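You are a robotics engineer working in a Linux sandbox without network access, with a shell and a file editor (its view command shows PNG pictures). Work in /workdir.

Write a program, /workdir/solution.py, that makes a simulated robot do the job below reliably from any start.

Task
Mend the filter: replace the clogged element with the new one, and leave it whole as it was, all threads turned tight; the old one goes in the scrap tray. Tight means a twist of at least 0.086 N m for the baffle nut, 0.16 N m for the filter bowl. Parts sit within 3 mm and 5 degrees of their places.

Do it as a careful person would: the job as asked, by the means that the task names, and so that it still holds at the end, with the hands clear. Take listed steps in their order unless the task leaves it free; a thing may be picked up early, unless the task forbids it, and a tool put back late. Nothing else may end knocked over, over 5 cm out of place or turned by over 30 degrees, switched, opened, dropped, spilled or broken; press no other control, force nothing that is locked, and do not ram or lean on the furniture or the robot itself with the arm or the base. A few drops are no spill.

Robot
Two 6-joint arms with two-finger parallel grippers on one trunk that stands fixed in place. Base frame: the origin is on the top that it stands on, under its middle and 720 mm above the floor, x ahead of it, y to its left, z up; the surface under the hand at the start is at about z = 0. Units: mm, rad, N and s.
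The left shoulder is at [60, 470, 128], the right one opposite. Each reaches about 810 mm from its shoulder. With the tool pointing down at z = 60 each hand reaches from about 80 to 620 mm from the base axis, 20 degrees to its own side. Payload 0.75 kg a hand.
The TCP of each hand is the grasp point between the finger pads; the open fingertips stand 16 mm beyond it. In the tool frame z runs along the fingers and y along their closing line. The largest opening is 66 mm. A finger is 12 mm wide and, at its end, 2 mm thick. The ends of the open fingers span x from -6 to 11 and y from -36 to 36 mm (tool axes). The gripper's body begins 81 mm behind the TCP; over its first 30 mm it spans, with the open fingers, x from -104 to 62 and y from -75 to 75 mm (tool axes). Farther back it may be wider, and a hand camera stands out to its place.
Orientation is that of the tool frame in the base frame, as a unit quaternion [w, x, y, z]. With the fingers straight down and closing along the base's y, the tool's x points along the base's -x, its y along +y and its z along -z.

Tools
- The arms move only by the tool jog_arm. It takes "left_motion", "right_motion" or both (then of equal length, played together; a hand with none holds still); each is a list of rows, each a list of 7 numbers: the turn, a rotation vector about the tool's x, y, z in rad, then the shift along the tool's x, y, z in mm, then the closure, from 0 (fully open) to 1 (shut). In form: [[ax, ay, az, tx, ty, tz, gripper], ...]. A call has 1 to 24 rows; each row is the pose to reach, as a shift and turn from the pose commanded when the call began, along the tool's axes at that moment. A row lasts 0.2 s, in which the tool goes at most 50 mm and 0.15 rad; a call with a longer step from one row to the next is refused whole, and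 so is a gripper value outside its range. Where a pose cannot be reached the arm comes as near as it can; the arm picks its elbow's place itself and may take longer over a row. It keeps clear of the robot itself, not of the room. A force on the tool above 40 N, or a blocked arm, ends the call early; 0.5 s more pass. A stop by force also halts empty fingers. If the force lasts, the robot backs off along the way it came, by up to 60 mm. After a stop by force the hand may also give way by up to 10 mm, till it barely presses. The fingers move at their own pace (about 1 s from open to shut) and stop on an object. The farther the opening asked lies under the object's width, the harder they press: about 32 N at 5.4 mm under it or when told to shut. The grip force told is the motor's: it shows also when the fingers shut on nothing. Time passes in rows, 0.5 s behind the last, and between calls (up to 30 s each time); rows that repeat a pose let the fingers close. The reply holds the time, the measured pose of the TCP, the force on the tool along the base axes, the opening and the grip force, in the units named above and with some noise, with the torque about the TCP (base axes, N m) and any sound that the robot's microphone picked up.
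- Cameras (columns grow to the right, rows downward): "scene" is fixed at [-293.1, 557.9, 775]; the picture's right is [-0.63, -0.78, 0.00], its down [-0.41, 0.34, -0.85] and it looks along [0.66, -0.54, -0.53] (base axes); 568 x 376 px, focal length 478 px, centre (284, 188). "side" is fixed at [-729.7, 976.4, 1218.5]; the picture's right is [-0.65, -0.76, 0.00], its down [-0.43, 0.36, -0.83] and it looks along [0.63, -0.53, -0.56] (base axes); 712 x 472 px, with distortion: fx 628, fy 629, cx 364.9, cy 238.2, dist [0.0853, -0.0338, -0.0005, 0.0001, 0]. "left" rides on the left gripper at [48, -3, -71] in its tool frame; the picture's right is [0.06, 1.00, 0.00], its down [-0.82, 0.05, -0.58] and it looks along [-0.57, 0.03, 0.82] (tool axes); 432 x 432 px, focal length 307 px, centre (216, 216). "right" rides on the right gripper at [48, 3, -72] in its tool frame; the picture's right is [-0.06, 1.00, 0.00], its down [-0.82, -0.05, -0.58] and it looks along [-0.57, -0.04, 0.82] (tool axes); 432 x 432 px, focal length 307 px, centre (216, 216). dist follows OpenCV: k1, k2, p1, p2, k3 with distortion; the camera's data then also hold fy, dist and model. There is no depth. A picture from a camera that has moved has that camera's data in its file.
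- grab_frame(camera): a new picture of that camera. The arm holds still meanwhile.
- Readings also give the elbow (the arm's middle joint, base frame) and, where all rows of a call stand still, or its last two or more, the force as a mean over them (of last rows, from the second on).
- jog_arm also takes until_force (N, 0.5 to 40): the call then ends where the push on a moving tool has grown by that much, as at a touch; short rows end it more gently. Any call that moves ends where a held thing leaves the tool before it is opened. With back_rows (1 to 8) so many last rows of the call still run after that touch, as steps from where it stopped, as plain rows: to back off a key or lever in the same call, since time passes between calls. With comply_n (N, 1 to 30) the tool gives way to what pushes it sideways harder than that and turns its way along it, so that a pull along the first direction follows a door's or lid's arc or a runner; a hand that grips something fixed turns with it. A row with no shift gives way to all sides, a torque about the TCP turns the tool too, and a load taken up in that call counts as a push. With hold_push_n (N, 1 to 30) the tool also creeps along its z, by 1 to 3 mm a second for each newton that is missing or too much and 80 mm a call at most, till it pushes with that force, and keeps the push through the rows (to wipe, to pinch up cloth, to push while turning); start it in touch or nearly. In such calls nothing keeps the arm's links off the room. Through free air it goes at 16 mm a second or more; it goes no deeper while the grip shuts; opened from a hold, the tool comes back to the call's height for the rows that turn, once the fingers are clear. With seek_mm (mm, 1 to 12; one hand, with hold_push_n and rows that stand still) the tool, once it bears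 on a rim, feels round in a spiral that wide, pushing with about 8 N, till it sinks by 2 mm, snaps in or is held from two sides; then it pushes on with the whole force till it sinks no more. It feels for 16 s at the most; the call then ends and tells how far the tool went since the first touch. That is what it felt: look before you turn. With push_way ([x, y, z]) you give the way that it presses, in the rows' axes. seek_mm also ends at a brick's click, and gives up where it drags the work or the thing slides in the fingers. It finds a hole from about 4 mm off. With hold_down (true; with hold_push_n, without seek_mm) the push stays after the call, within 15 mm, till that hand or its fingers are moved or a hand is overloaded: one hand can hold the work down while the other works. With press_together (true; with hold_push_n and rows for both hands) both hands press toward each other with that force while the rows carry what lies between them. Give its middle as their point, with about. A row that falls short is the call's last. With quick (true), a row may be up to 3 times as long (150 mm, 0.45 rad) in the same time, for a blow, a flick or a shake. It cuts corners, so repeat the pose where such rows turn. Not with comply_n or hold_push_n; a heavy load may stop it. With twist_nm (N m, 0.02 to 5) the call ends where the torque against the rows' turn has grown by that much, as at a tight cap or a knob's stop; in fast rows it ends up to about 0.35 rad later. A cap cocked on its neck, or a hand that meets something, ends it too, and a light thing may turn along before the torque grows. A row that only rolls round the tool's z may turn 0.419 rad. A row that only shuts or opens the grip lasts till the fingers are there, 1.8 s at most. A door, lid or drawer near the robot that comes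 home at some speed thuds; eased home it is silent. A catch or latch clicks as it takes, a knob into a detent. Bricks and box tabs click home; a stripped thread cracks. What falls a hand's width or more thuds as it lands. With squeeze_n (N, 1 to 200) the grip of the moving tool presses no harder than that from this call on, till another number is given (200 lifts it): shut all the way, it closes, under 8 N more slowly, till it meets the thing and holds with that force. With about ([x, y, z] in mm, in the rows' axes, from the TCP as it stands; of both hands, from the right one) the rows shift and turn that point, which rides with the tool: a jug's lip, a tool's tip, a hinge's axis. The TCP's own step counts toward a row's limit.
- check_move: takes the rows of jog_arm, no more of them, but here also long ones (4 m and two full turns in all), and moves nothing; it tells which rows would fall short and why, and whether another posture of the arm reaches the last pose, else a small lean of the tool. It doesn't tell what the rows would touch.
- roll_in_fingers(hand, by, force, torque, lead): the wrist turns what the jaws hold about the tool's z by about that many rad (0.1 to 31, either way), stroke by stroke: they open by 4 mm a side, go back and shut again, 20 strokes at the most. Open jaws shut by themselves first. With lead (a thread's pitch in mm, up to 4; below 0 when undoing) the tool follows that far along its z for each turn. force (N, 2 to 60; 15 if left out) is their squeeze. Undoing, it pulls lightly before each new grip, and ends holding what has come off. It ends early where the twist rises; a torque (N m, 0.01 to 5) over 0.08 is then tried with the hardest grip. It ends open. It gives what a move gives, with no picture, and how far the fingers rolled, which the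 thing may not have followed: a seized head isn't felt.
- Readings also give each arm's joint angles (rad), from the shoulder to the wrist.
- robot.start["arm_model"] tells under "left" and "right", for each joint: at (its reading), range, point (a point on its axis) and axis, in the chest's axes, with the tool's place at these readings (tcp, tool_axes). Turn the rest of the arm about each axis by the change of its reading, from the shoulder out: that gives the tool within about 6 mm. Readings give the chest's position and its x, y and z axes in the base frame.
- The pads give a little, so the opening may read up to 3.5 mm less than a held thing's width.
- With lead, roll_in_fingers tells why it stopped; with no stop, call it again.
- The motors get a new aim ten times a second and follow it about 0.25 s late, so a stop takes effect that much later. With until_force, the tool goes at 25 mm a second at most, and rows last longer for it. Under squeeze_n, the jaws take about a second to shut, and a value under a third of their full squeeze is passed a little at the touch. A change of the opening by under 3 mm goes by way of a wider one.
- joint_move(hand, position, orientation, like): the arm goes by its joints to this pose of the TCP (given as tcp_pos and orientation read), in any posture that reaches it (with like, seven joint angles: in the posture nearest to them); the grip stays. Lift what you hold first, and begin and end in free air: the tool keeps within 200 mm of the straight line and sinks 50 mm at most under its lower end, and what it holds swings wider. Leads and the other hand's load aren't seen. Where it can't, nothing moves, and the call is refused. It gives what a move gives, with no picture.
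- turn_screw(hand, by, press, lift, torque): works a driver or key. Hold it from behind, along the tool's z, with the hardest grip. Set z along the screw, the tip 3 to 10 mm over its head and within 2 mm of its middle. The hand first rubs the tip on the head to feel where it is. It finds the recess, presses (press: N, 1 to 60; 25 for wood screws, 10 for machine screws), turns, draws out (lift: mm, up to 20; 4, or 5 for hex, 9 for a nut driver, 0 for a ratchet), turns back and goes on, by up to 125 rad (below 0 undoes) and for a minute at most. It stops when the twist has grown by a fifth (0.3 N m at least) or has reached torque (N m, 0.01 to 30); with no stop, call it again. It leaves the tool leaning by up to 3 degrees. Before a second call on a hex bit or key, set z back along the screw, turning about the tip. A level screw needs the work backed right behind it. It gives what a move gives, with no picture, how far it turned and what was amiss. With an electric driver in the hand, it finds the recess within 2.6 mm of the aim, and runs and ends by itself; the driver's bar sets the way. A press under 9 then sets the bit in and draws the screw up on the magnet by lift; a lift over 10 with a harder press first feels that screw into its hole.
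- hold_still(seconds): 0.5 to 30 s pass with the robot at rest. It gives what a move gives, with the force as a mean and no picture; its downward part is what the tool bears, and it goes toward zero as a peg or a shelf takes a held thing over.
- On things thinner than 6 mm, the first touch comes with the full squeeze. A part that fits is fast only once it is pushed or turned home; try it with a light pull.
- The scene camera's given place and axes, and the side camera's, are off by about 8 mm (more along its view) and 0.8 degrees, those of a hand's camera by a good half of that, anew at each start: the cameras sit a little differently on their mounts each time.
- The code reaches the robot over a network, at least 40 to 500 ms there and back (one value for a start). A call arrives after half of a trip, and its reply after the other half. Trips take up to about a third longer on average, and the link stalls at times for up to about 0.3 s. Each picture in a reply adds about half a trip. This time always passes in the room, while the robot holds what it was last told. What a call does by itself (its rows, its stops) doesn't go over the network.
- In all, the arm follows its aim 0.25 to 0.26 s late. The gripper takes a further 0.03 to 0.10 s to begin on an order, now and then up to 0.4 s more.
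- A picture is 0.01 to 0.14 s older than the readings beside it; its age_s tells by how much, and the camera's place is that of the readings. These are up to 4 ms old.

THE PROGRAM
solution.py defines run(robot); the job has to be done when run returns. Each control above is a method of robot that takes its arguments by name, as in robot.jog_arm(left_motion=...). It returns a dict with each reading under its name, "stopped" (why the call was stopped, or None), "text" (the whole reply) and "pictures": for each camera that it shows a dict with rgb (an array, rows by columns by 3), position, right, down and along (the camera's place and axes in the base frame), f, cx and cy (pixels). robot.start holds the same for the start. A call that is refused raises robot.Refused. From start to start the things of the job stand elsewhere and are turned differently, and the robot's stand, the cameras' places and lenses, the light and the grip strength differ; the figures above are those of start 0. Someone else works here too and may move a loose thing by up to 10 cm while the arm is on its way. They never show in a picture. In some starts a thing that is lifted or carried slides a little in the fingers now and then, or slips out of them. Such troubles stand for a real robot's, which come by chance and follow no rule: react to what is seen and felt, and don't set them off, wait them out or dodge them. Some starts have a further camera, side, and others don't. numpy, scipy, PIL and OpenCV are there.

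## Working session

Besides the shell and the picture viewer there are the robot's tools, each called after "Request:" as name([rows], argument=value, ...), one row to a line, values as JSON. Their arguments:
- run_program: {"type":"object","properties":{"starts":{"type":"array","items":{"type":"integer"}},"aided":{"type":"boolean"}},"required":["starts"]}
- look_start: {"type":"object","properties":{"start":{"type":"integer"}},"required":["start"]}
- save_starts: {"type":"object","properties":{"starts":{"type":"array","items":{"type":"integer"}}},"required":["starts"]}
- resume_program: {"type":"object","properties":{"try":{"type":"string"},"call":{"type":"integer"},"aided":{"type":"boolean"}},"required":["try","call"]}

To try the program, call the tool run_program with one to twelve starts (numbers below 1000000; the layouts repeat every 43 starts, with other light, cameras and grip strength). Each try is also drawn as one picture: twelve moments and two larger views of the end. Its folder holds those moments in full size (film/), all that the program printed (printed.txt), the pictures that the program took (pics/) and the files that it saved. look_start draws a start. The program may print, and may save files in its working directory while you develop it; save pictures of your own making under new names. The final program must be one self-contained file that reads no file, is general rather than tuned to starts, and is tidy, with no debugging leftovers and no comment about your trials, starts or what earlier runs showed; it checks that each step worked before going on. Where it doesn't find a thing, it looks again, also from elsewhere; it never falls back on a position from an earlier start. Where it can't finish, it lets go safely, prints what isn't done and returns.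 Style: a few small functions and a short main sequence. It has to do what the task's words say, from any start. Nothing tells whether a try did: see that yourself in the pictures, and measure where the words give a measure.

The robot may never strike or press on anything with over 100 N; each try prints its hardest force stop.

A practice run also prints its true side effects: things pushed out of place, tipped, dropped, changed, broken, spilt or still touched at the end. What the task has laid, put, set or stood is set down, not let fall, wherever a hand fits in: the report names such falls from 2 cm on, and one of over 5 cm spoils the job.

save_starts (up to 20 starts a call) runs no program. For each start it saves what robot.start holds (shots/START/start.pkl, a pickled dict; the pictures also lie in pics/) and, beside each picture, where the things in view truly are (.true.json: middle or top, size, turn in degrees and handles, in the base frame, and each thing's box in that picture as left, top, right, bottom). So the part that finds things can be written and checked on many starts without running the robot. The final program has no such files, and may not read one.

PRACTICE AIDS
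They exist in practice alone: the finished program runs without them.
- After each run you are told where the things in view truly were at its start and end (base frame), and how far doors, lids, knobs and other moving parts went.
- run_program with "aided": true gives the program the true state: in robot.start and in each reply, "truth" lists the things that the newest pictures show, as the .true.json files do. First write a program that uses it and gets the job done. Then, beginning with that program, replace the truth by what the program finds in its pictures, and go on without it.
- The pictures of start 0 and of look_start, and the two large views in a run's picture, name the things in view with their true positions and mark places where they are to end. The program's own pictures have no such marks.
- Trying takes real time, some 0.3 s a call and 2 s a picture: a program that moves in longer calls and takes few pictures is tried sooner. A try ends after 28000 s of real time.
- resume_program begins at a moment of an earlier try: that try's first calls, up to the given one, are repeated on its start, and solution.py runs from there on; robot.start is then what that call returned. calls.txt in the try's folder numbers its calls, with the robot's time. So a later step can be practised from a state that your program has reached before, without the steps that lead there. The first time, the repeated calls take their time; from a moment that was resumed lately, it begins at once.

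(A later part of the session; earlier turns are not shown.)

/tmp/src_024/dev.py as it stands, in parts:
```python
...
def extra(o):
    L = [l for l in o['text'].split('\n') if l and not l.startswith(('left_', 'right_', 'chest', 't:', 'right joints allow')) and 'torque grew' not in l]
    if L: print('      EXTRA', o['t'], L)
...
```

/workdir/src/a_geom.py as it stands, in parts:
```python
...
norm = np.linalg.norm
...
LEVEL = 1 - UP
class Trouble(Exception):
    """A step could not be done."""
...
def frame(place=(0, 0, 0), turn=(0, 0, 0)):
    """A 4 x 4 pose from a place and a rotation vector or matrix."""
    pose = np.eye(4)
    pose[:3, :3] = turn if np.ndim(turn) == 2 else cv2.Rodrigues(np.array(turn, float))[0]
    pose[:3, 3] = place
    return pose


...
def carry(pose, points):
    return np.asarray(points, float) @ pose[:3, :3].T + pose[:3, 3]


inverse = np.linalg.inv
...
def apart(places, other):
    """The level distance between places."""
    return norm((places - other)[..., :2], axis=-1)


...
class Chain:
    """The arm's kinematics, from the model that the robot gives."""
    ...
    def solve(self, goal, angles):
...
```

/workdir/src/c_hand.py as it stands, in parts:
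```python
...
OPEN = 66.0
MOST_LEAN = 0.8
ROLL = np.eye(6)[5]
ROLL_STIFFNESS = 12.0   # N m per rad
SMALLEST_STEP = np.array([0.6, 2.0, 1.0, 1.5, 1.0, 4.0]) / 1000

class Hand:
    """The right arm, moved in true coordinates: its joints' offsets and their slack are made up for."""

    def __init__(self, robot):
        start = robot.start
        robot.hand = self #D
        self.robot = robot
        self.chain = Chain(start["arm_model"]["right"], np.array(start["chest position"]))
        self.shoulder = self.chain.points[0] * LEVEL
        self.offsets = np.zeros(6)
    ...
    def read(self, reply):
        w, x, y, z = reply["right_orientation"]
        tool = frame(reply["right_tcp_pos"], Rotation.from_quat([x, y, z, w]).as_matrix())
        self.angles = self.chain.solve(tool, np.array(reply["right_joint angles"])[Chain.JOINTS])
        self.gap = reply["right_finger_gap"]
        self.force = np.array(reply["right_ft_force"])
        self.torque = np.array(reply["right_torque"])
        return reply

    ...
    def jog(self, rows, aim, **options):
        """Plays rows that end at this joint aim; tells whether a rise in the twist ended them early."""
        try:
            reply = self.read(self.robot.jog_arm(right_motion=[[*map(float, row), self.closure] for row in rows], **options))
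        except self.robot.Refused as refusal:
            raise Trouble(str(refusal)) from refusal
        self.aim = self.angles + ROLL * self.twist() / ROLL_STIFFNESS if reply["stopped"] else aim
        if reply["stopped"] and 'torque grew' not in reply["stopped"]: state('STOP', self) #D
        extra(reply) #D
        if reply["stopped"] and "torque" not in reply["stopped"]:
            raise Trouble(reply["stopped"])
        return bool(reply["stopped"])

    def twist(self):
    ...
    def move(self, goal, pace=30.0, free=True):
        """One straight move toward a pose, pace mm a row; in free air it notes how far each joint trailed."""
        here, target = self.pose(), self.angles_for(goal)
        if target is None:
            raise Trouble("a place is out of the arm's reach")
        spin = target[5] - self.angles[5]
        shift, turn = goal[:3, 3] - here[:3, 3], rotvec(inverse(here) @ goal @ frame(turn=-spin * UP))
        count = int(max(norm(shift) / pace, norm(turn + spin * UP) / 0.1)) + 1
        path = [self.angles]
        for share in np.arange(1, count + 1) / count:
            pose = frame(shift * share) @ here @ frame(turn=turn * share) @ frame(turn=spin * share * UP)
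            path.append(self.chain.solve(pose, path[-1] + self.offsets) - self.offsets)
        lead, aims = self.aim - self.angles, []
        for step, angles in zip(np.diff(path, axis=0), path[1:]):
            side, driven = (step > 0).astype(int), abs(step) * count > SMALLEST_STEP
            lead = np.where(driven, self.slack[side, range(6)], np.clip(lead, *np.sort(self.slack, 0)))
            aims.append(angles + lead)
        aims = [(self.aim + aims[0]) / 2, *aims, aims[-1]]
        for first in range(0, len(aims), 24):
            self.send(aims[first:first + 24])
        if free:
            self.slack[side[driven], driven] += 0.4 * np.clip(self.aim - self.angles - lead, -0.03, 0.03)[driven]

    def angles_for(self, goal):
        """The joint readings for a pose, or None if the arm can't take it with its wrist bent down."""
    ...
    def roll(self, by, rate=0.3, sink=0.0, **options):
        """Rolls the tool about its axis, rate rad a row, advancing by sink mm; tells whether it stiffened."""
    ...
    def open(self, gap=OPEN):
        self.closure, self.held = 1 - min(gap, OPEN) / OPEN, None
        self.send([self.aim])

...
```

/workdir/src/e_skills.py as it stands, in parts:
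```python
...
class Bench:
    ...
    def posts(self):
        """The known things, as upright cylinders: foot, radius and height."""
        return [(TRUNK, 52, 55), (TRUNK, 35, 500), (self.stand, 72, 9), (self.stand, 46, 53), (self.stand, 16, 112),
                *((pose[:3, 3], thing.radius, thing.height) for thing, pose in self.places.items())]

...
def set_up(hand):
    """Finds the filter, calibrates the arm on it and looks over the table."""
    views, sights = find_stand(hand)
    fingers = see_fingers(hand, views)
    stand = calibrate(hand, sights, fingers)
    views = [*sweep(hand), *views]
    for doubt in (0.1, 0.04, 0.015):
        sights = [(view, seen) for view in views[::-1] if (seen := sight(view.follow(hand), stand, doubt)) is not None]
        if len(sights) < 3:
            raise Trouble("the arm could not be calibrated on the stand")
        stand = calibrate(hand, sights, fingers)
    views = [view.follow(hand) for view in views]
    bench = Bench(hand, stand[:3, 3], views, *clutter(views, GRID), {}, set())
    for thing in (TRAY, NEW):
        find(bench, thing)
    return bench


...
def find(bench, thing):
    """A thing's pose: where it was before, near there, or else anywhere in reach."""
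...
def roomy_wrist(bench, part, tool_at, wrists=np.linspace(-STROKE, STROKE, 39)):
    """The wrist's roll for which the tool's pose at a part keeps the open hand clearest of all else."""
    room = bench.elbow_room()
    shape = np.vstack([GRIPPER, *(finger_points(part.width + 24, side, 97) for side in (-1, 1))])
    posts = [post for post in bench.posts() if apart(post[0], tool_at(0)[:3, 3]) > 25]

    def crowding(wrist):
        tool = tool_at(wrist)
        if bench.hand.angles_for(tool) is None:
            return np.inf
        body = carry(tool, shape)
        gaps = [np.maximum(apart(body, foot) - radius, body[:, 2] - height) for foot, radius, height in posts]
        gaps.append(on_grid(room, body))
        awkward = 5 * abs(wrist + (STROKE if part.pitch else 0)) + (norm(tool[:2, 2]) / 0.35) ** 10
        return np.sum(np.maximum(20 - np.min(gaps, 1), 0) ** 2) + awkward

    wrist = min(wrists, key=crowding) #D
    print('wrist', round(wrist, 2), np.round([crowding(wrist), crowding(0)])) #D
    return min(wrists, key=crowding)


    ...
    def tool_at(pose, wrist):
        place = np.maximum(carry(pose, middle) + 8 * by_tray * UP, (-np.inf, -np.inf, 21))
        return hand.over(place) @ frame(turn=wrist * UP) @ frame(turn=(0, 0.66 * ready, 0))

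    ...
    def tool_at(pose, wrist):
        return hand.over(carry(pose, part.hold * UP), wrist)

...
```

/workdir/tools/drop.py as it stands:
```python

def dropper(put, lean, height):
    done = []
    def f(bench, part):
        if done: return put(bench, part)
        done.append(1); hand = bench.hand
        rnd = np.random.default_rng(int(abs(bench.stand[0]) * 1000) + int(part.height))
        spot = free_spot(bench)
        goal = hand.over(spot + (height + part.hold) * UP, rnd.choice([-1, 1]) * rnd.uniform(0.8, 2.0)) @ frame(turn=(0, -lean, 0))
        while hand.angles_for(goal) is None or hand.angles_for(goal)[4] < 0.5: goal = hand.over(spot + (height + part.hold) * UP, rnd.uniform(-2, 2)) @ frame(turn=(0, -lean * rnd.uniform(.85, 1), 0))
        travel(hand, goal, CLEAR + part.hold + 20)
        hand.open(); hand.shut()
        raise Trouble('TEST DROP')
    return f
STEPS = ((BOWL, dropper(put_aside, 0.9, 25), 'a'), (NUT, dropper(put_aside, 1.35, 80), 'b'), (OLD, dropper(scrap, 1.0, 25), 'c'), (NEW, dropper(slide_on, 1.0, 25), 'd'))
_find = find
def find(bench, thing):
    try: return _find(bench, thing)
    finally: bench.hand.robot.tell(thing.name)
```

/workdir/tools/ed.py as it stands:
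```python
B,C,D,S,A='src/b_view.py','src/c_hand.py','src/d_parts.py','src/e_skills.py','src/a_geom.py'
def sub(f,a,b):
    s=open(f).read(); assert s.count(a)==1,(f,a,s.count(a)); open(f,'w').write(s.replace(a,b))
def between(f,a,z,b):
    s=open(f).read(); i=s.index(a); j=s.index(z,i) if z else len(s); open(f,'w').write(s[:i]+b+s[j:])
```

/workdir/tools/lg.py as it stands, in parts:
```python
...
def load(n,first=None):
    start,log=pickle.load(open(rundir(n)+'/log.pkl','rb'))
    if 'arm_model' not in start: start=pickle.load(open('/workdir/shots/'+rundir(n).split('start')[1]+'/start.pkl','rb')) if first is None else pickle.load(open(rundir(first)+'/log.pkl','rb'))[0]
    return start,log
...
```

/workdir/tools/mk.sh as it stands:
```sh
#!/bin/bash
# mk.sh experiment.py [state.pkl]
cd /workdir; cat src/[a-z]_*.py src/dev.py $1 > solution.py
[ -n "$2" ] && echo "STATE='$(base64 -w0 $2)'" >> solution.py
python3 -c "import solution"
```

```bash
cd /workdir && head -3 runs/030_start41/printed.txt | cut -c1-2500; grep -v '^ *$' runs/030_start41/printed.txt | sed -n '5,6p' | cut -c1-1500
```

```text
0.9 25 130 {'stopped': None, 'text': "right hand would fall short: row 1, 2, 3, 4, 5, 6, 7, 8, 9, 10, 11, 12, 13, 14, 15, 16, 17, 18, 19, 20, 21, 22 (row 1: the arm would meet the robot's body; short by 17.0 mm and 0.035 rad; no clear posture reaches the last pose from here; it does with the tool turned by [-0.244, -0.105, 0.0] rad about the base axes)", 'right hand would fall short': "row 1, 2, 3, 4, 5, 6, 7, 8, 9, 10, 11, 12, 13, 14, 15, 16, 17, 18, 19, 20, 21, 22 (row 1: the arm would meet the robot's body; short by 17.0 mm and 0.035 rad; no clear posture reaches the last pose from here; it does with the tool turned by [-0.244, -0.105, 0.0] rad about the base axes)", 'truth':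 [{'name': 'element', 'centre': [232.0, -153.0, 20.0], 'size': [32.0, 32.0, 40.0], 'yaw': -124.0, 'tilt': 0, 'foot_top_z': [0.0, 40.0]}, {'name': 'baffle nut', 'centre': [233.0, -20.0, 102.0], 'size': [38.0, 38.0, 16.0], 'yaw': -90.0, 'tilt': 0, 'foot_top_z': [94.0, 110.0]}, {'name': 'filter bowl', 'centre': [233.0, -20.0, 89.0], 'size': [58.0, 58.0, 93.0], 'yaw': -90.0, 'tilt': 0, 'foot_top_z': [42.0, 135.0]}, {'name': 'clogged element', 'centre': [233.0, -20.0, 74.0], 'size': [32.0, 32.0, 40.0], 'yaw': -90.0, 'tilt': 0, 'foot_top_z': [54.0, 94.0]}, {'name': 'scrap tray', 'top': [278.0, -290.0, 4.0], 'size': [118.0, 118.0], 'yaw': -90.0}, {'name': 'finished rotor', 'centre': [268.0, 540.0, 95.0], 'size': [107.0, 107.0, 78.0], 'yaw': -90.0, 'tilt': 0, 'foot_top_z': [56.0, 134.0]}, {'name': 'aluminium sleeve', 'centre': [233.0, 370.0, 21.0], 'size': [100.0, 100.0, 42.0], 'yaw': -90.0, 'tilt': 0, 'foot_top_z': [0.0, 42.0]}, {'name': 'moulded carrier', 'centre': [378.0, 370.0, 24.0], 'size': [100.0, 100.0, 48.0], 'yaw': -90.0, 'tilt': 0, 'foot_top_z': [0.0, 48.0]}, {'name': 'steel hub', 'centre': [408.0, 621.0, 28.0], 'size': [34.0, 34.0, 43.0], 'yaw': -90.0, 'tilt': 0, 'foot_top_z': [6.0, 49.0]}, {'name': 'scrap tray', 'centre': [278.0, -290.0, 10.0], 'size': [130.0, 130.0, 20.0], 'yaw': -90.0, 'tilt': 0, 'foot_top_z': [0.0, 20.0]}, {'name': 'leaflet', 'centre': [582.0, 580.0, 133.0], 'size': [420.0, 193.0, 265.0], 'yaw': -90.0, 'tilt': 0, 'foot_top_z': [0.0, 265.0]}, {'name': 'yellow tray', 'centre': [258.0, 730.0, 10.0], 'size': [160.0, 160.0, 20.0], 'yaw': -90.0, 'tilt': 0, 'foot_top_z': [0.0, 20.0]}]}
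0.9 25 160 {'stopped': None, 'text': "right hand would fall short: row 2, 3, 4, 5, 6, 7, 8, 9, 10, 15, 16, 17, 18, 19, 20, 21, 22 (row 2: the arm would meet the robot's body; short by 0.0 mm and 0.733 rad; another posture of the arm reaches the last pose)", 'right hand would fall short': "row 2, 3, 4, 5, 6, 7, 8, 9, 10, 15, 16, 17, 18, 19, 20, 21, 22 (row 2: the arm would meet the robot's body; short by 0.0 mm and 0.733 rad; another posture of the arm reaches the last pose)", 'truth': [{'name': 'element', 'centre': [232.0, -153.0, 20.0], 'size': [32.0, 32.0, 40.0], 'yaw': -124.0, 'tilt': 0, 'foot_top_z': [0.0, 40.0]}, {'name': 'baffle nut', 'centre': [233.0, -20.0, 102.0], 'size': [38.0, 38.0, 16.0], 'yaw': -90.0, 'tilt': 0, 'foot_top_z': [94.0, 110.0]}, {'name': 'filter bowl', 'centre': [233.0, -20.0, 89.0], 'size': [58.0, 58.0, 93.0], 'yaw': -90.0, 'tilt': 0, 'foot_top_z': [42.0, 135.0]}, {'name': 'clogged element', 'centre': [233.0, -20.0, 74.0], 'size': [32.0, 32.0, 40.0], 'yaw': -90.0, 'tilt': 0, 'foot_top_z': [54.0, 94.0]}, {'name': 'scrap tray', 'top': [278.0, -290.0, 4.0], 'size': [118.0, 118.0], 'yaw': -90.0}, {'name': 'finished rotor', 'centre': [268.0, 540.0, 95.0], 'size': [107.0, 107.0, 78.0], 'yaw': -90.0, 'tilt': 0, 'foot_top_z': [56.0, 134.0]}, {'name': 'aluminium sleeve', 'centre': [233.0, 370.0, 21.0], 'size': [100.0, 100.0, 42.0], 'yaw': -90.0, 'tilt': 0, 'foot_top_z': [0.0, 42.0]}, {'name': 'moulded carrier', 'centre': [378.0, 370.0, 24.0], 'size': [100.0, 100.0, 48.0], 'yaw': -90.0, 'tilt': 0, 'foot_top_z': [0.0, 48.0]}, {'name': 'steel hub', 'centre': [408.0, 621.0, 28.0], 'size': [34.0, 34.0, 43.0], 'yaw': -90.0, 'tilt': 0, 'foot_top_z': [6.0, 49.0]}, {'name': 'scrap tray', 'centre': [278.0, -290.0, 10.0], 'size': [130.0, 130.0, 20.0], 'yaw': -90.0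, 'tilt': 0, 'foot_top_z': [0.0, 20.0]}, {'name': 'leaflet', 'centre': [582.0, 580.0, 133.0], 'size': [420.0, 193.0, 265.0], 'yaw': -90.0, 'tilt': 0, 'foot_top_z': [0.0, 265.0]}, {'name': 'yellow tray', 'centre': [258.0, 730.0, 10.0], 'size': [160.0, 160.0, 20.0], 'yaw': -90.0, 'tilt': 0, 'foot_top_z': [0.0, 20.0]}]}
0.9 25 180 {'stopped': None, 'text': 'right hand would fall short: row 3, 4, 5, 6 (row 3: joint 6 at its end (1 is at the shoulder); short by 2.0 mm and 0.349 rad; another posture of the arm reaches the last pose)', 'right hand would fall short': 'row 3, 4, 5, 6 (row 3: joint 6 at its end (1 is at the shoulder); short by 2.0 mm and 0.349 rad; another posture of the arm reaches the last pose)', 'truth': [{'name': 'element', 'centre': [232.0, -153.0, 20.0], 'size': [32.0, 32.0, 40.0], 'yaw': -124.0, 'tilt': 0, 'foot_top_z': [0.0, 40.0]}, {'name': 'baffle nut', 'centre': [233.0, -20.0, 102.0], 'size': [38.0, 38.0, 16.0], 'yaw': -90.0, 'tilt': 0, 'foot_top_z': [94.0, 110.0]}, {'name': 'filter bowl', 'centre': [233.0, -20.0, 89.0], 'size': [58.0, 58.0, 93.0], 'yaw': -90.0, 'tilt': 0, 'foot_top_z': [42.0, 135.0]}, {'name': 'clogged element', 'centre': [233.0, -20.0, 74.0], 'size': [32.0, 32.0, 40.0], 'yaw': -90.0, 'tilt': 0, 'foot_top_z': [54.0, 94.0]}, {'name': 'scrap tray', 'top': [278.0, -290.0, 4.0], 'size': [118.0, 118.0], 'yaw': -90.0}, {'name': 'finished rotor', 'centre': [268.0, 540.0, 95.0], 'size': [107.0, 107.0, 78.0], 'yaw': -90.0, 'tilt': 0, 'foot_top_z': [56.0, 134.0]}, {'name': 'aluminium sleeve', 'centre': [233.0, 370.0, 21.0], 'size': [100.0, 100.0, 42.0], 'yaw': -90.0, 'tilt': 0, 'foot_top_z': [0.0, 42.0]}, {'name': 'moulded carrier', 'centre': [378.0, 370.0, 24.0], 'size': [100.0, 100.0, 48.0], 'yaw': -90.0, 'tilt': 0, 'foot_top_z': [0.0, 48.0]},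 {'name': 'steel hub', 'centre': [408.0, 621.0, 28.0], 'size': [34.0, 34.0, 43.0], 'yaw': -90.0, 'tilt': 0, 'foot_top_z': [6.0, 49.0]}, {'name': 'scrap tray', 'centre': [278.0, -290.0, 10.0], 'size': [130.0, 130.0, 20.0], 'yaw': -90.0, 'tilt': 0, 'foot_top_z': [0.0, 20.0]}, {'name': 'leaflet', 'centre': [582.0, 580.0, 133.0], 'size': [420.0, 193.0, 265.0], 'yaw': -90.0, 'tilt': 0, 'foot_top_z': [0.0, 265.0]}, {'name': 'yellow tray', 'centre': [258.0, 730.0, 10.0], 'size': [160.0, 160.0, 20.0], 'yaw': -90.0, 'tilt': 0, 'foot_top_z': [0.0, 20.0]}]}
0.9 25 220 {'stopped': None, 'text': 'right hand would fall short: row 3, 4, 5, 6 (row 3: joint 6 at its end (1 is at the shoulder); short by 2.0 mm and 0.349 rad; another posture of the arm reaches the last pose)', 'right hand would fall short': 'row 3, 4, 5, 6 (row 3: joint 6 at its end (1 is at the shoulder); short by 2.0 mm and 0.349 rad; another posture of the arm reaches the last pose)', 'truth': [{'name': 'element', 'centre': [232.0, -153.0, 20.0], 'size': [32.0, 32.0, 40.0], 'yaw': -124.0, 'tilt': 0, 'foot_top_z': [0.0, 40.0]}, {'name': 'baffle nut', 'centre': [233.0, -20.0, 102.0], 'size': [38.0, 38.0, 16.0], 'yaw': -90.0, 'tilt': 0, 'foot_top_z': [94.0, 110.0]}, {'name': 'filter bowl', 'centre': [233.0, -20.0, 89.0], 'size': [58.0, 58.0, 93.0], 'yaw': -90.0, 'tilt': 0, 'foot_top_z': [42.0, 135.0]}, {'name': 'clogged element', 'centre': [233.0, -20.0, 74.0], 'size': [32.0, 32.0, 40.0], 'yaw': -90.0, 'tilt': 0, 'foot_top_z': [54.0, 94.0]}, {'name': 'scrap tray', 'top': [278.0, -290.0, 4.0], 'size': [118.0, 118.0], 'yaw': -90.0}, {'name': 'finished rotor', 'centre': [268.0, 540.0, 95.0], 'size': [107.0, 107.0, 78.0], 'yaw': -90.0, 'tilt': 0, 'foot_top_z': [56.0, 134.0]}, {'name': 'aluminium sleeve', 'centre': [233.0, 370.0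, 21.0], 'size': [100.0, 100.0, 42.0], 'yaw': -90.0, 'tilt': 0, 'foot_top_z': [0.0, 42.0]}, {'name': 'moulded carrier', 'centre': [378.0, 370.0, 24.0], 'size': [100.0, 100.0, 48.0], 'yaw': -90.0, 'tilt': 0, 'foot_top_z': [0.0, 48.0]}, {'name': 'steel 
0.9 25 240 {'stopped': None, 'text': 'right hand would fall short: row 3, 4, 5, 6 (row 3: joint 6 at its end (1 is at the shoulder); short by 2.0 mm and 0.349 rad; another posture of the arm reaches the last pose)', 'right hand would fall short': 'row 3, 4, 5, 6 (row 3: joint 6 at its end (1 is at the shoulder); short by 2.0 mm and 0.349 rad; another posture of the arm reaches the last pose)', 'truth': [{'name': 'element', 'centre': [232.0, -153.0, 20.0], 'size': [32.0, 32.0, 40.0], 'yaw': -124.0, 'tilt': 0, 'foot_top_z': [0.0, 40.0]}, {'name': 'baffle nut', 'centre': [233.0, -20.0, 102.0], 'size': [38.0, 38.0, 16.0], 'yaw': -90.0, 'tilt': 0, 'foot_top_z': [94.0, 110.0]}, {'name': 'filter bowl', 'centre': [233.0, -20.0, 89.0], 'size': [58.0, 58.0, 93.0], 'yaw': -90.0, 'tilt': 0, 'foot_top_z': [42.0, 135.0]}, {'name': 'clogged element', 'centre': [233.0, -20.0, 74.0], 'size': [32.0, 32.0, 40.0], 'yaw': -90.0, 'tilt': 0, 'foot_top_z': [54.0, 94.0]}, {'name': 'scrap tray', 'top': [278.0, -290.0, 4.0], 'size': [118.0, 118.0], 'yaw': -90.0}, {'name': 'finished rotor', 'centre': [268.0, 540.0, 95.0], 'size': [107.0, 107.0, 78.0], 'yaw': -90.0, 'tilt': 0, 'foot_top_z': [56.0, 134.0]}, {'name': 'aluminium sleeve', 'centre': [233.0, 370.0, 21.0], 'size': [100.0, 100.0, 42.0], 'yaw': -90.0, 'tilt': 0, 'foot_top_z': [0.0, 42.0]}, {'name': 'moulded carrier', 'centre': [378.0, 370.0, 24.0], 'size': [100.0, 100.0, 48.0], 'yaw': -90.0, 'tilt': 0, 'foot_top_z': [0.0, 48.0]}, {'name': 'steel 
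```

```bash
cd /workdir && python3 -c "
import pickle,re,numpy as np
st,log=pickle.load(open('runs/030_start41/log.pkl','rb'))
i=0
print(np.linspace(-2.85,2.85,20).round(2))
for b in (0.9,0):
  for z in (25,60,160):
    for r in (130,160,180,200,220,240):
      o=log[i][3]; i+=1
      t=o.get('right hand would fall short','')
      rows=[int(x) for x in re.findall(r'\d+',t.split('(')[0])]
      print(b,z,r,''.join('X' if k in rows else '.' for k in range(1,23)), t[t.find('('):][:70] if t else o['text'][:60])
"
```

```text
[-2.85 -2.55 -2.25 -1.95 -1.65 -1.35 -1.05 -0.75 -0.45 -0.15  0.15  0.45
  0.75  1.05  1.35  1.65  1.95  2.25  2.55  2.85]
0.9 25 130 XXXXXXXXXXXXXXXXXXXXXX (row 1: the arm would meet the robot's body; short by 17.0 mm and 0.03
0.9 25 160 .XXXXXXXXX....XXXXXXXX (row 2: the arm would meet the robot's body; short by 0.0 mm and 0.733
0.9 25 180 ..XXXX................ (row 3: joint 6 at its end (1 is at the shoulder); short by 2.0 mm and
0.9 25 200 ..XXXX................ (row 3: joint 6 at its end (1 is at the shoulder); short by 2.0 mm and
0.9 25 220 ..XXXX................ (row 3: joint 6 at its end (1 is at the shoulder); short by 2.0 mm and
0.9 25 240 ..XXXX................ (row 3: joint 6 at its end (1 is at the shoulder); short by 2.0 mm and
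0.9 60 130 .XXXXXXXXXX.XXXXXXXXXX (row 2: the arm would meet the robot's body; short by 0.0 mm and 1.03 
0.9 60 160 .XXXXXXXX......XXXXXXX (row 2: the arm would meet the robot's body; short by 0.0 mm and 0.436
0.9 60 180 ..XXXX................ (row 3: joint 6 at its end (1 is at the shoulder); short by 1.0 mm and
0.9 60 200 ..XXXX................ (row 3: joint 6 at its end (1 is at the shoulder); short by 1.0 mm and
0.9 60 220 ..XXXX................ (row 3: joint 6 at its end (1 is at the shoulder); short by 1.0 mm and
0.9 60 240 ..XXXX................ (row 3: joint 6 at its end (1 is at the shoulder); short by 1.0 mm and
0.9 160 130 ..XXXX................ (row 3: joint 6 at its end (1 is at the shoulder); short by 1.0 mm and
0.9 160 160 ..XXXX................ (row 3: joint 6 at its end (1 is at the shoulder); short by 1.0 mm and
0.9 160 180 ..XXXX................ (row 3: joint 6 at its end (1 is at the shoulder); short by 1.0 mm and
0.9 160 200 ..XXXX................ (row 3: joint 6 at its end (1 is at the shoulder); short by 1.0 mm and
0.9 160 220 ..XXXX................ (row 3: joint 6 at its end (1 is at the shoulder); short by 1.0 mm and
0.9 160 240 ..XXXX................ (row 3: joint 6 at its end (1 is at the shoulder); short by 1.0 mm and
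0 25 130 XXXXXXXXXXXXXXXXXXXXXX (row 1: the arm would meet the robot's body; short by 14.0 mm and 0.0 
0 25 160 .XXXXXXXXXX...XXXXXXXX (row 2: the arm would meet the robot's body; short by 0.0 mm and 0.89 
0 25 180 ...................... every row is in reach
0 25 200 ...................... every row is in reach
0 25 220 ...................... every row is in reach
0 25 240 ...................... every row is in reach
0 60 130 .XXXXXXXXXXX.XXXXXXXXX (row 2: the arm would meet the robot's body; short by 0.0 mm and 1.222
0 60 160 .XXXXXXX.......XXXXXXX (row 2: the arm would meet the robot's body; short by 0.0 mm and 0.122
0 60 180 ...................... every row is in reach
0 60 200 ...................... every row is in reach
0 60 220 ...................... every row is in reach
0 60 240 ...................... every row is in reach
0 160 130 ...................... every row is in reach
0 160 160 ...................... every row is in reach
0 160 180 ...................... every row is in reach
0 160 200 ...................... every row is in reach
0 160 220 ...................... every row is in reach
0 160 240 ...................... every row is in reach
```

```bash
cd /workdir && python3 - <<'E'
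import sys; sys.path.insert(0,'tools')
from ed import *
sub(C,'''        w, x, y, z = reply["right_orientation"]
        tool = frame(reply["right_tcp_pos"], Rotation.from_quat([x, y, z, w]).as_matrix())
        self.angles = self.chain.solve(tool, np.array(reply["right_joint angles"])[Chain.JOINTS])
''','''        self.angles = self.chain.solve(tool_pose(reply, "right"), np.array(reply["right_joint angles"])[Chain.JOINTS])
''')
sub(C,'''class Hand:
''','''def tool_pose(reply, side):
    return frame(reply[side + "_tcp_pos"], Rotation.from_quat(np.roll(reply[side + "_orientation"], -1)).as_matrix())


def park_left(robot):
    """Takes the left hand, which isn't needed, to a place high in front of its own shoulder."""
    start = robot.start
    goal = np.add(start["arm_model"]["left"]["point"][0], start["chest position"]) * LEVEL + (280, 0, 320)
    shift = carry(inverse(tool_pose(start, "left")), goal)
    if norm(shift) > 100:
        reply = robot.jog_arm(left_motion=np.outer(np.arange(1, 21) / 20, (0, 0, 0, *shift, 0)).tolist())
        if norm(reply["left_tcp_pos"] - goal) > 100:
            raise Trouble("the left hand could not be taken out of the way")


class Hand:
''')
sub(C,'''        """Plays rows that end at this joint aim; tells whether a rise in the twist ended them early."""
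        try:
''','''        """Plays rows that end at this joint aim; tells whether a rise in the twist ended them early."""
        try:
''')
sub(C,'''        extra(reply) #D
''','''        extra(reply) #D
        if "out of reach" in reply["text"] and not reply["stopped"]:
            self.aim = self.angles + self.slack.mean(0)
            raise Trouble("a place is out of the arm's reach")
''')
sub(C,'''            self.slack[side[driven], driven] += 0.4 * np.clip(self.aim - self.angles - lead, -0.03, 0.03)[driven]
''','''            self.slack[side[driven], driven] += 0.4 * np.clip(self.aim - self.angles - lead, -0.03, 0.03)[driven]
            self.slack = np.clip(self.slack, -MOST_SLACK, MOST_SLACK)
''')
sub(C,'''MOST_LEAN = 0.8
''','''MOST_LEAN = 0.8
MOST_SLACK = 0.07
''')
sub(S,'''    posts = [post for post in bench.posts() if apart(post[0], tool_at(0)[:3, 3]) > 25]
''','''    posts = [post for post in [*bench.posts(), (bench.hand.shoulder, 75, 220)] if apart(post[0], tool_at(0)[:3, 3]) > 25]
''')
sub(S,'''    """Finds the filter, calibrates the arm on it and looks over the table."""
''','''    """Finds the filter, calibrates the arm on it and looks over the table."""
    park_left(hand.robot)
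''')
E
python3 - <<'E'
import pickle,glob,numpy as np
np.set_printoptions(suppress=True,precision=3,linewidth=200)
M=[];n=0
for r in sorted(glob.glob('/workdir/runs/02[145]*')):
    st,log=pickle.load(open(r+'/log.pkl','rb'))
    s=np.array([l[4]['slack'] for l in log if l[4] and 'slack' in l[4]])
    oo=[l[0] for l in log if 'out of reach' in l[3]['text']]
    print(r[-12:],abs(s).max((0,1)),oo)
E
```

```text
/021_start15 [0.01  0.034 0.012 0.013 0.01  0.015] []
/021_start17 [0.004 0.029 0.014 0.014 0.008 0.011] []
/021_start18 [0.007 0.04  0.017 0.013 0.012 0.009] []
/021_start19 [0.01  0.035 0.019 0.022 0.009 0.013] []
/021_start20 [0.004 0.038 0.016 0.011 0.011 0.009] []
/021_start21 [0.008 0.041 0.019 0.013 0.01  0.012] []
/021_start22 [0.006 0.031 0.014 0.024 0.011 0.017] []
/021_start24 [0.007 0.04  0.015 0.014 0.01  0.012] []
/021_start25 [0.007 0.041 0.013 0.017 0.011 0.009] []
/021_start26 [0.008 0.032 0.015 0.014 0.007 0.009] []
/021_start27 [0.009 0.036 0.017 0.016 0.007 0.011] []
/021_start28 [0.006 0.034 0.014 0.011 0.011 0.009] []
/024_start28 [0.006 0.037 0.016 0.012 0.011 0.009] []
/024_start29 [0.009 0.039 0.019 0.016 0.01  0.018] []
/024_start30 [0.005 0.029 0.014 0.013 0.009 0.011] []
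/024_start31 [0.007 0.034 0.014 0.017 0.008 0.01 ] []
/024_start32 [0.01  0.045 0.017 0.018 0.009 0.016] []
/024_start33 [0.007 0.039 0.015 0.019 0.01  0.015] []
/024_start34 [0.006 0.038 0.02  0.013 0.01  0.012] []
/024_start35 [0.007 0.037 0.017 0.015 0.013 0.012] []
/024_start36 [0.007 0.039 0.024 0.015 0.016 0.012] []
/024_start37 [0.008 0.034 0.018 0.024 0.012 0.021] []
/024_start38 [0.028 0.029 0.019 0.018 0.013 0.018] []
/024_start39 [0.006 0.019 0.012 0.006 0.003 0.008] []
/025_start30 [0.007 0.03  0.014 0.018 0.008 0.015] []
/025_start36 [0.008 0.039 0.017 0.019 0.01  0.009] []
```

```bash
cd /workdir && tools/mk.sh tools/drop.py
```

```text
(no output)
```

Request:
run_program(starts=[44,42], aided=true)

```text
start 44: the program ran to its end; ended at 1066 s after 424 calls; force stops 1, the hardest at 40 N; side effects: none; picture: runs/031_start44/film.png
truly, at the start (base frame, mm): element middle [317.0, 53.0, 20.0], turned -35.0 degrees; baffle nut middle [283.0, -70.0, 102.0], turned -90.0 degrees; filter bowl middle [283.0, -70.0, 89.0], turned -90.0 degrees; clogged element middle [283.0, -70.0, 74.0], turned -90.0 degrees; scrap tray top [364.0, -209.0, 4.0], turned -81.0 degrees; scrap tray middle [364.0, -209.0, 10.0], turned -81.0 degrees; aluminium sleeve middle [283.0, 320.0, 21.0], turned -90.0 degrees; leaflet middle [572.0, -166.0, 133.0], turned -85.0 degrees; moulded carrier middle [428.0, 320.0, 24.0], turned -90.0 degrees
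truly, at the end (base frame, mm):

start 42: the program ran to its end; ended at 1077 s after 650 calls; force stops 0; side effects: none; picture: runs/031_start42/film.png
truly, at the start (base frame, mm): element middle [97.0, -177.0, 20.0], turned 127.0 degrees; baffle nut middle [283.0, -120.0, 102.0], turned -90.0 degrees; filter bowl middle [283.0, -120.0, 89.0], turned -90.0 degrees; clogged element middle [283.0, -120.0, 74.0], turned -90.0 degrees; scrap tray top [347.0, -311.0, 4.0], turned 36.0 degrees; finished rotor middle [318.0, 440.0, 95.0], turned -90.0 degrees; steel hub middle [458.0, 521.0, 28.0], turned -90.0 degrees; yellow tray middle [308.0, 630.0, 10.0], turned -90.0 degrees; aluminium sleeve middle [283.0, 270.0, 21.0], turned -90.0 degrees; scrap tray middle [347.0, -311.0, 10.0], turned 36.0 degrees; moulded carrier middle [428.0, 270.0, 24.0], turned -90.0 degrees; leaflet middle [632.0, 480.0, 133.0], turned -90.0 degrees
truly, at the end (base frame, mm): element middle [284.0, -120.0, 74.0], turned 84.0 degrees; baffle nut middle [175.0, -7.0, 8.0], turned 52.0 degrees; filter bowl middle [191.0, -257.0, 47.0], turned 103.0 degrees; clogged element middle [351.0, -311.0, 24.0], turned 45.0 degrees; scrap tray top [347.0, -311.0, 4.0], turned 36.0 degrees; finished rotor middle [318.0, 440.0, 95.0], turned -90.0 degrees; scrap tray middle [347.0, -311.0, 10.0], turned 36.0 degrees; leaflet middle [590.0, -173.0, 133.0], turned -85.0 degrees; steel hub middle [458.0, 521.0, 28.0], turned -90.0 degrees; yellow tray middle [308.0, 630.0, 10.0], turned -90.0 degrees; aluminium sleeve middle [283.0, 270.0, 21.0], turned -90.0 degrees; moulded carrier middle [428.0, 270.0, 24.0], turned -90.0 degrees; leaflet middle [632.0, 480.0, 133.0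], turned -90.0 degrees
```

```bash
cd /workdir && for s in 42 44; do echo == $s; grep -v '^ *$' runs/031_start$s/printed.txt | grep -v 'stops so far' | grep -E 'AGAIN|found|TRUE|picked|STOP|Stopped|EXTRA|spot|wrist|lowered' | cut -c1-200 | head -90; done
```

```text
== 42
found scrap tray [ 351.23 -309.27    0.  ] [0. 0. 1.]
      TRUE scrap tray [347.0, -311.0, 10.0] yaw 36.0 tilt 0 [0.0, 20.0]
found new element [  98.06 -174.98    0.75] [-0. -0.  1.]
      TRUE element [97.0, -177.0, 20.0] yaw 127.0 tilt 0 [0.0, 40.0]
      TRUE filter bowl [283.0, -120.0, 89.0] yaw -90.0 tilt 0 [42.0, 135.0]
      TRUE filter bowl [285.0, -119.0, 171.0] yaw 168.0 tilt 1 [124.0, 218.0]
spot [ 190. -255.    0.] [ 36.  83. 181.  51. 254. 181. 173.  55.  37.  40.  45.  36.]
AGAIN 83 TEST DROP
      TRUE filter bowl [193.0, -276.0, 28.0] yaw 32.0 tilt 92 [-14.0, 70.0]
found filter bowl [ 169.46 -235.24   33.56] [ 0.54 -0.84 -0.07]
      TRUE filter bowl [193.0, -276.0, 28.0] yaw 32.0 tilt 92 [-14.0, 70.0]
spot [ 290. -495.    0.] [ 39.   5.   3.   1. 244. 352. 319. 227. 165. 141.  21. 217.]
wrist -1.18 [ 8. 14.]
[106] picked [ 26.  -39.4  -1.1] tilt [-0.  -0.2] roll -1.173 gap 51.1 F [-2.  -4.1  0.9] T [ 0.09  0.   -0.04] lead [  2.   7.  -7.  16.  -1. -10.]  195.1
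[119]    lowered -4.1 -0/4 1/3 0/5 0/4 -0/4 0/5 1/16 3/24 [ 0.3  0.2 -0.6] tilt [0.3 0. ] roll -1.572 gap 51.1 F [-1.   0.9 24.1] T [ 0.04  0.56 -0.11] lead [  1.  23.   7.  -3. -13.  -1.]  215.2
found filter bowl [ 293.81 -450.14   24.04] [-0.15 -0.98  0.09]
      TRUE filter bowl [285.0, -494.0, 28.0] yaw -8.0 tilt 92 [-14.0, 71.0]
spot [ 290. -495.    0.] [ 39.   5.   3.   1. 244. 352. 319. 227. 165. 141.  21. 217.]
wrist 1.6 [294. 286.]
[137] picked [ -4.9 -46.    1.1] tilt [ 5.  34.8] roll 0.645 gap 52.6 F [ 1.2 -0.4  0.5] T [ 0.03 -0.02 -0.05] lead [ -2. -15.   4.  -5.  -5.   3.]  246.2
[149]    lowered -5.5 -0/4 -0/3 0/4 1/4 0/4 1/8 2/11 2/10 3/13 [ 1.5  0.2 -2. ] tilt [ -4.3 -40.2] roll 2.542 gap 52.2 F [ 0.6  3.3 13. ] T [-0.18  0.07 -0.16] lead [  1.  18.   9.   5. -14.  -2.]  26
found filter bowl [ 292.55 -492.75   -0.58] [-0.01  0.    1.  ]
      TRUE filter bowl [289.0, -493.0, 47.0] yaw 38.0 tilt 0 [0.0, 93.0]
wrist -2.85 [ 0. 14.]
[166] picked [ 0.5  0.4 50.6] tilt [-0.2 -0. ] roll -2.846 gap 52.5 F [ 0.6 -0.1  7.1] T [ 0.15 -0.12  0.06] lead [ 2.  9.  7. -1. -8.  1.]  298.0
spot [ 190. -255.    0.] [ 36.  83. 181.  51. 254. 181. 173.  55.  37.  40.  45.  36.]
wrist -2.85 [ 0. 14.]
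      TRUE filter bowl [189.0, -258.0, 84.0] yaw 103.0 tilt 1 [37.0, 131.0]
[181]    lowered -2.2 0/4 -1/5 -1/2 -0/4 1/12 3/23 [ 1.2 -0.1  0.4] tilt [0.7 0.4] roll -2.846 gap 52.4 F [-0.2 -1.3 22.7] T [-0.38  0.22  0.03] lead [ -4.  14.   9.  20. -14. -20.]  318.9
      TRUE filter bowl [190.0, -257.0, 47.0] yaw 102.0 tilt 0 [0.0, 93.0]
      TRUE baffle nut [283.0, -120.0, 102.0] yaw -90.0 tilt 0 [94.0, 110.0]
      TRUE baffle nut [284.0, -120.0, 134.0] yaw 34.0 tilt 1 [125.0, 142.0]
spot [175.  -5.   0.] [ 33. 145. 175. 279.  26.  38.  30.  46.  28.  31. 227. 101. 111.]
      EXTRA 446.9 ["right hand out of reach, approached as far as the arm can: row 18 (row 18: the arm would meet the robot's body; short by 4.0 mm and 0.087 rad)"]
AGAIN 243 a place is out of the arm's reach
spot [ 290. -460.    0.] [ 30.  40. 115.  30. 275. 407. 399. 231. 213. 216.  38. 258.  89. 390.]
wrist -2.85 [ 0. 14.]
      TRUE baffle nut [289.0, -461.0, 34.0] yaw -21.0 tilt 2 [25.0, 42.0]
[257]    lowered -3.6 -1/2 1/5 0/6 0/5 0/6 0/7 2/16 3/23 [2.4 0.1 0.1] tilt [ 2.5 -0.5] roll -2.829 gap 26.7 F [-1.9 -1.  23.3] T [-0.05  0.46 -0.01] lead [ 0. 29.  9.  4. -7.  6.]  469.5
      TRUE baffle nut [290.0, -461.0, 8.0] yaw -21.0 tilt 0 [0.0, 16.0]
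      TRUE baffle nut [290.0, -460.0, 8.0] yaw -21.0 tilt 0 [0.0, 16.0]
found baffle nut [ 292.92 -460.22   -2.11] [-0.  0.  1.]
      TRUE baffle nut [290.0, -460.0, 8.0] yaw -21.0 tilt 0 [0.0, 16.0]
wrist -2.85 [ 0. 14.]
[283] picked [ 0.3  0.4 21.7] tilt [-0.1  0.1] roll -2.853 gap 26.6 F [-2.3  1.   2.7] T [ 0.03 -0.29 -0.01] lead [ -9.   7.   6.   5.   6. -10.]  513.0
spot [175.  -5.   0.] [ 33. 145. 175. 279.  26.  38.  30.  46.  28.  31. 227. 101. 111.]
wrist -2.85 [ 0. 14.]
      TRUE baffle nut [177.0, -12.0, 26.0] yaw 52.0 tilt 1 [17.0, 34.0]
[300]    lowered -3.1 -0/4 -4/1 -1/-2 1/0 1/7 3/9 [ 0.2 -0.3 -0.2] tilt [0.6 0.6] roll -2.844 gap 26.6 F [ 0.5 -0.7  8.6] T [-0.39  0.2   0.  ] lead [ -5.   2.   2.  28.  -5. -16.]  537.0
      TRUE baffle nut [175.0, -7.0, 8.0] yaw 52.0 tilt 0 [0.0, 16.0]
      TRUE clogged element [283.0, -120.0, 74.0] yaw -90.0 tilt 0 [54.0, 94.0]
      TRUE clogged element [283.0, -119.0, 149.0] yaw -90.0 tilt 0 [129.0, 169.0]
spot [ 290. -460.    0.] [ 30.  40. 115.  30. 275. 407. 399. 231. 213. 216.  38. 258.  89. 404.]
AGAIN 330 TEST DROP
      TRUE clogged element [120.0, -325.0, 16.0] yaw 144.0 tilt 90 [-3.0, 35.0]
found clogged element [ 111.55 -336.06    9.33] [0.6  0.8  0.01]
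      TRUE clogged element [120.0, -325.0, 16.0] yaw 144.0 tilt 90 [-3.0, 35.0]
found scrap tray [ 351.72 -308.61    0.  ] [0. 0. 1.]
      TRUE scrap tray [347.0, -311.0, 10.0] yaw 36.0 tilt 0 [0.0, 20.0]
found clogged element [ 134.07 -305.2     8.94] [-0.59 -0.81  0.01]
      TRUE clogged element [120.0, -325.0, 16.0] yaw 144.0 tilt 90 [-3.0, 35.0]
spot [ 290. -495.    0.] [ 39.   5.   3.   1. 244. 352. 319. 227. 165. 141.  21. 217.  11. 392.]
wrist 0.22 [178. 137.]
[387] picked [-10.7 -16.1   8.1] tilt [0.4 0.1] roll 0.236 gap 29.9 F [2.1 6.  0. ] T [-0.05 -0.04  0.02] lead [-11. -15.  -2.  40.   6. -36.]  688.0
[404]    lowered -7.8 0/6 0/5 0/5 1/5 0/5 0/5 1/5 0/5 -0/5 1/15 3/23 [ 1.6 -0.  -3.2] tilt [0.6 0.1] roll 1.566 gap 29.9 F [-2.8  0.4 22.9] T [ 0.12  0.47 -0.05] lead [-5. 28. 10.  3. -8. -4.]  716.1
found clogged element [ 296.62 -474.03   11.11] [-0.11 -0.99 -0.08]
      TRUE clogged element [290.0, -494.0, 15.0] yaw -7.0 tilt 90 [-4.0, 35.0]
spot [ 290. -495.    0.] [ 39.   5.   3.   1. 244. 352. 319. 227. 165. 141.  21. 217.  11. 392.]
wrist 1.57 [280. 272.]
[426] picked [ -2.3 -19.5   8.9] tilt [ 3.5 35. ] roll 0.626 gap 30.0 F [ 6.5 -4.3  0.6] T [0.17 0.09 0.01] lead [-6. -7.  8. -9. -3.  9.]  751.6
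[438]    lowered -4.7 1/2 0/5 0/6 -1/5 1/5 0/4 1/3 2/12 3/14 [ 2.8 -0.3 -0.9] tilt [ -3.8 -40.3] roll 2.611 gap 30.0 F [ 2.3  5.  13.8] T [-0.26  0.23 -0.1 ] lead [ -9.  24.   8.  19. -12.  -4.]  770.
found clogged element [ 294.83 -498.57   -5.23] [-0.  0.  1.]
      TRUE clogged element [290.0, -498.0, 20.0] yaw 11.0 tilt 0 [0.0, 40.0]
wrist 0.0 [0. 0.]
[455] picked [-0.1  0.3 24.3] tilt [-0.1 -0.1] roll 0.004 gap 30.2 F [ 8.2 -1.   0.4] T [ 0.08  0.28 -0.02] lead [-5. -9.  5.  2.  7. -6.]  797.4
wrist 0.0 [0. 0.]
      TRUE clogged element [348.0, -312.0, 52.0] yaw 46.0 tilt 1 [31.0, 72.0]
[471]    lowered -4.0 -2/5 -1/0 -0/5 0/5 -0/5 1/10 3/18 [ 0.9 -0.8 -0.8] tilt [ 1.2 -0.1] roll 0.006 gap 30.0 F [ 0.4  1.8 17.6] T [-0.09  0.45  0.04] lead [ -9.  22.   7.  22.  -9. -14.]  818.2
      TRUE clogged element [351.0, -311.0, 24.0] yaw 46.0 tilt 0 [4.0, 44.0]
found clogged element [ 354.57 -308.79    1.75] [-0. -0.  1.]
      TRUE clogged element [351.0, -311.0, 24.0] yaw 45.0 tilt 0 [4.0, 44.0]
found scrap tray [ 350.93 -308.37    0.  ] [0. 0. 1.]
      TRUE scrap tray [347.0, -311.0, 10.0] yaw 36.0 tilt 0 [0.0, 20.0]
found new element [  97.64 -175.33    0.61] [-0. -0.  1.]
      TRUE element [97.0, -177.0, 20.0] yaw 127.0 tilt 0 [0.0, 40.0]
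wrist 0.0 [0. 0.]
[501] picked [-0.1  0.9 25.3] tilt [0.  0.1] roll 0.005 gap 29.9 F [-1.1 -0.9  0.2] T [-0.18 -0.05  0.02] lead [ -8. -24. -10.  32.  -0. -27.]  855.5
spot [ 135. -100.    0.] [ 23. 152. 220. 177. 128.  31.  23.  39.  21.  24. 175.  25.  38. 217.]
AGAIN 509 TEST DROP
      TRUE element [125.0, -109.0, 16.0] yaw 111.0 tilt 90 [-6.0, 39.0]
== 44
found scrap tray [ 378.74 -229.64    0.  ] [0. 0. 1.]
      TRUE scrap tray [364.0, -209.0, 10.0] yaw -81.0 tilt 0 [0.0, 20.0]
found new element [342.22  35.95   0.07] [-0. -0.  1.]
      TRUE element [317.0, 53.0, 20.0] yaw -35.0 tilt 0 [0.0, 40.0]
      TRUE filter bowl [283.0, -70.0, 89.0] yaw -90.0 tilt 0 [42.0, 135.0]
      TRUE filter bowl [284.0, -70.0, 170.0] yaw 168.0 tilt 1 [123.0, 217.0]
spot [ 210. -220.    0.] [ 42.  95. 155.  92. 213. 167. 159.  53.  35.  38.  44. 202.]
AGAIN 90 TEST DROP
      TRUE filter bowl [220.0, -213.0, 28.0] yaw 77.0 tilt 92 [-14.0, 69.0]
found filter bowl [ 190.59 -213.52   30.72] [ 0.97 -0.24 -0.07]
      TRUE filter bowl [220.0, -213.0, 28.0] yaw 77.0 tilt 92 [-14.0, 69.0]
spot [ 115. -240.    0.] [ 67.  60. 125.   7. 238.  44.  11.  94.  32.   8.  89. 201.]
wrist -1.98 [ 4. 14.]
[110] picked [ 44.4 -12.9  -2.8] tilt [-0.1 -0.2] roll -1.974 gap 50.4 F [-0.2 -1.1  3.7] T [ 0.18 -0.13 -0.03] lead [ 1.  8.  6.  7.  3. -2.]  252.7
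[123]    lowered -4.0 0/3 -0/5 -0/6 -0/4 -1/5 -0/12 2/14 3/22 [ 1.   0.9 -0.8] tilt [0.2 0.6] roll -1.57 gap 50.1 F [ 0.1 -3.6 21.9] T [-0.49  0.05  0.02] lead [ 3. 21.  7. 10. -8. -7.]  277.8
found filter bowl [  77.42 -224.08   24.19] [ 0.94 -0.33  0.1 ]
      TRUE filter bowl [105.0, -234.0, 28.0] yaw 75.0 tilt 92 [-14.0, 69.0]
spot [ 115. -240.    0.] [ 67.  60. 125.   7. 238.  44.  11.  94.  32.   8.  89. 201.]
wrist 1.63 [294. 286.]
[141] picked [ 44.8 -11.6   0.4] tilt [-33.1  11.4] roll 0.657 gap 52.6 F [6.2 1.7 4.8] T [-0.12  0.22  0.26] lead [ 0.  8.  5.  3.  2. -4.]  318.2
[150]    lowered -0.6 -0/4 0/3 -0/4 -0/6 2/13 3/18 [ 0.8 -0.6  2.5] tilt [ 39.3 -10.4] roll 2.502 gap 52.4 F [-5.2 -0.4 17.5] T [-0.33 -0.26 -0.12] lead [ -3.  13.   5.  10. -16.  -5.]  337.5
found filter bowl [ 107.76 -243.92    1.25] [-0. -0.  1.]
      TRUE filter bowl [94.0, -239.0, 47.0] yaw 111.0 tilt 0 [0.0, 93.0]
wrist -2.85 [ 0. 14.]
[168] picked [-0.   1.2 49.9] tilt [-0.   0.1] roll -2.847 gap 52.9 F [-0.7 -5.5  1.4] T [-0.32  0.03  0.06] lead [  1.   8.  -4.  10.  -2. -10.]  377.3
spot [ 210. -220.    0.] [ 42.  95. 155.  92. 213. 167. 159.  53.  35.  38.  44. 202.]
wrist -2.85 [ 0. 14.]
      TRUE filter bowl [196.0, -211.0, 85.0] yaw 95.0 tilt 1 [38.0, 131.0]
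[184]    lowered -2.8 -0/4 -1/0 0/3 -0/4 0/4 1/10 3/14 [0.8 1.3 0.1] tilt [1.1 1. ] roll -2.846 gap 52.4 F [ 0.1 -2.8 13.9] T [-0.25  0.39  0.14] lead [ 1. 19.  2.  7. -3. -1.]  406.1
      TRUE filter bowl [198.0, -209.0, 47.0] yaw 96.0 tilt 0 [0.0, 93.0]
      TRUE baffle nut [283.0, -70.0, 102.0] yaw -90.0 tilt 0 [94.0, 110.0]
      TRUE baffle nut [284.0, -70.0, 132.0] yaw 31.0 tilt 1 [123.0, 140.0]
spot [  35. -200.    0.] [ 38.  42. 330.  71. 234.  66.  58. 181. 163. 166. 220. 301.  37.]
AGAIN 256 TEST DROP
      TRUE baffle nut [89.0, -196.0, 8.0] yaw -158.0 tilt 180 [0.0, 16.0]
found baffle nut [ 103.63 -201.36   18.12] [ 0.  0. -1.]
      TRUE baffle nut [89.0, -196.0, 8.0] yaw -158.0 tilt 180 [0.0, 16.0]
spot [ -25. -240.    0.] [ 70. -13. 265.  15. 230.  19. -14. 213. 151. 127. 229. 303. -13.]
wrist -1.57 [127.  39.]
[282] picked [0.2 0.6 4.9] tilt [0.2 0.1] roll -1.568 gap 36.7 F [ 0.4 -0.3 -0.2] T [ 0.18  0.   -0.01] lead [  2. -16.  -4.  15.   1.  -7.]  630.4
[294]    lowered -2.5 -0/6 -0/5 -0/5 -1/4 -0/10 2/22 3/26 [0.5 1.1 0.7] tilt [-0.   0.3] roll -1.565 gap 36.7 F [ 0.6 -2.2 26. ] T [-0.47 -0.23  0.14] lead [ -0.  17.   7.  21. -12. -17.]  654.5
found baffle nut [ 595.09 -178.28   23.37] [-0.52  0.77 -0.37]
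      TRUE baffle nut [-35.0, -242.0, 8.0] yaw -129.0 tilt 180 [0.0, 16.0]
spot [ -25. -240.    0.] [ 70. -13. 265.  15. 230.  19. -14. 213. 151. 127. 229. 303. -13.]
wrist -1.68 [412. 420.]
[351] STOP [ 577.6 -167.7   65.3] tilt [22.  12.5] roll -1.672 gap 49.3 F [ 0.5 -0.4  6.6] T [ 0.21 -0.3  -0.15] lead [  0.   0.   0.   0.   0. -12.] stopped in row 5 (right hand): the force on the to
AGAIN 351 stopped in row 5 (right hand): the force on the tool passed its limit at 40 N (the readings are from after the stop); the commanded pose is now the measured one
AGAIN 357 row 13 steps farther than a row can; nothing moved
      TRUE baffle nut [-35.0, -242.0, 8.0] yaw -129.0 tilt 180 [0.0, 16.0]
found baffle nut [ 716.95 -107.46   17.73] [ 0.74  0.53 -0.41]
      TRUE baffle nut [-35.0, -242.0, 8.0] yaw -129.0 tilt 180 [0.0, 16.0]
spot [ -25. -240.    0.] [ 70. -13. 265.  15. 230.  19. -14. 213. 151. 127. 229. 303. -13.]
wrist -0.14 [inf inf]
AGAIN 383 a place is out of the arm's reach
      TRUE baffle nut [-35.0, -242.0, 8.0] yaw -129.0 tilt 180 [0.0, 16.0]
      TRUE baffle nut [-35.0, -242.0, 8.0] yaw -129.0 tilt 180 [0.0, 16.0]
AGAIN 418 a place is out of the arm's reach
Stopped: a place is out of the arm's reach. Not done: b, c, d.
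```

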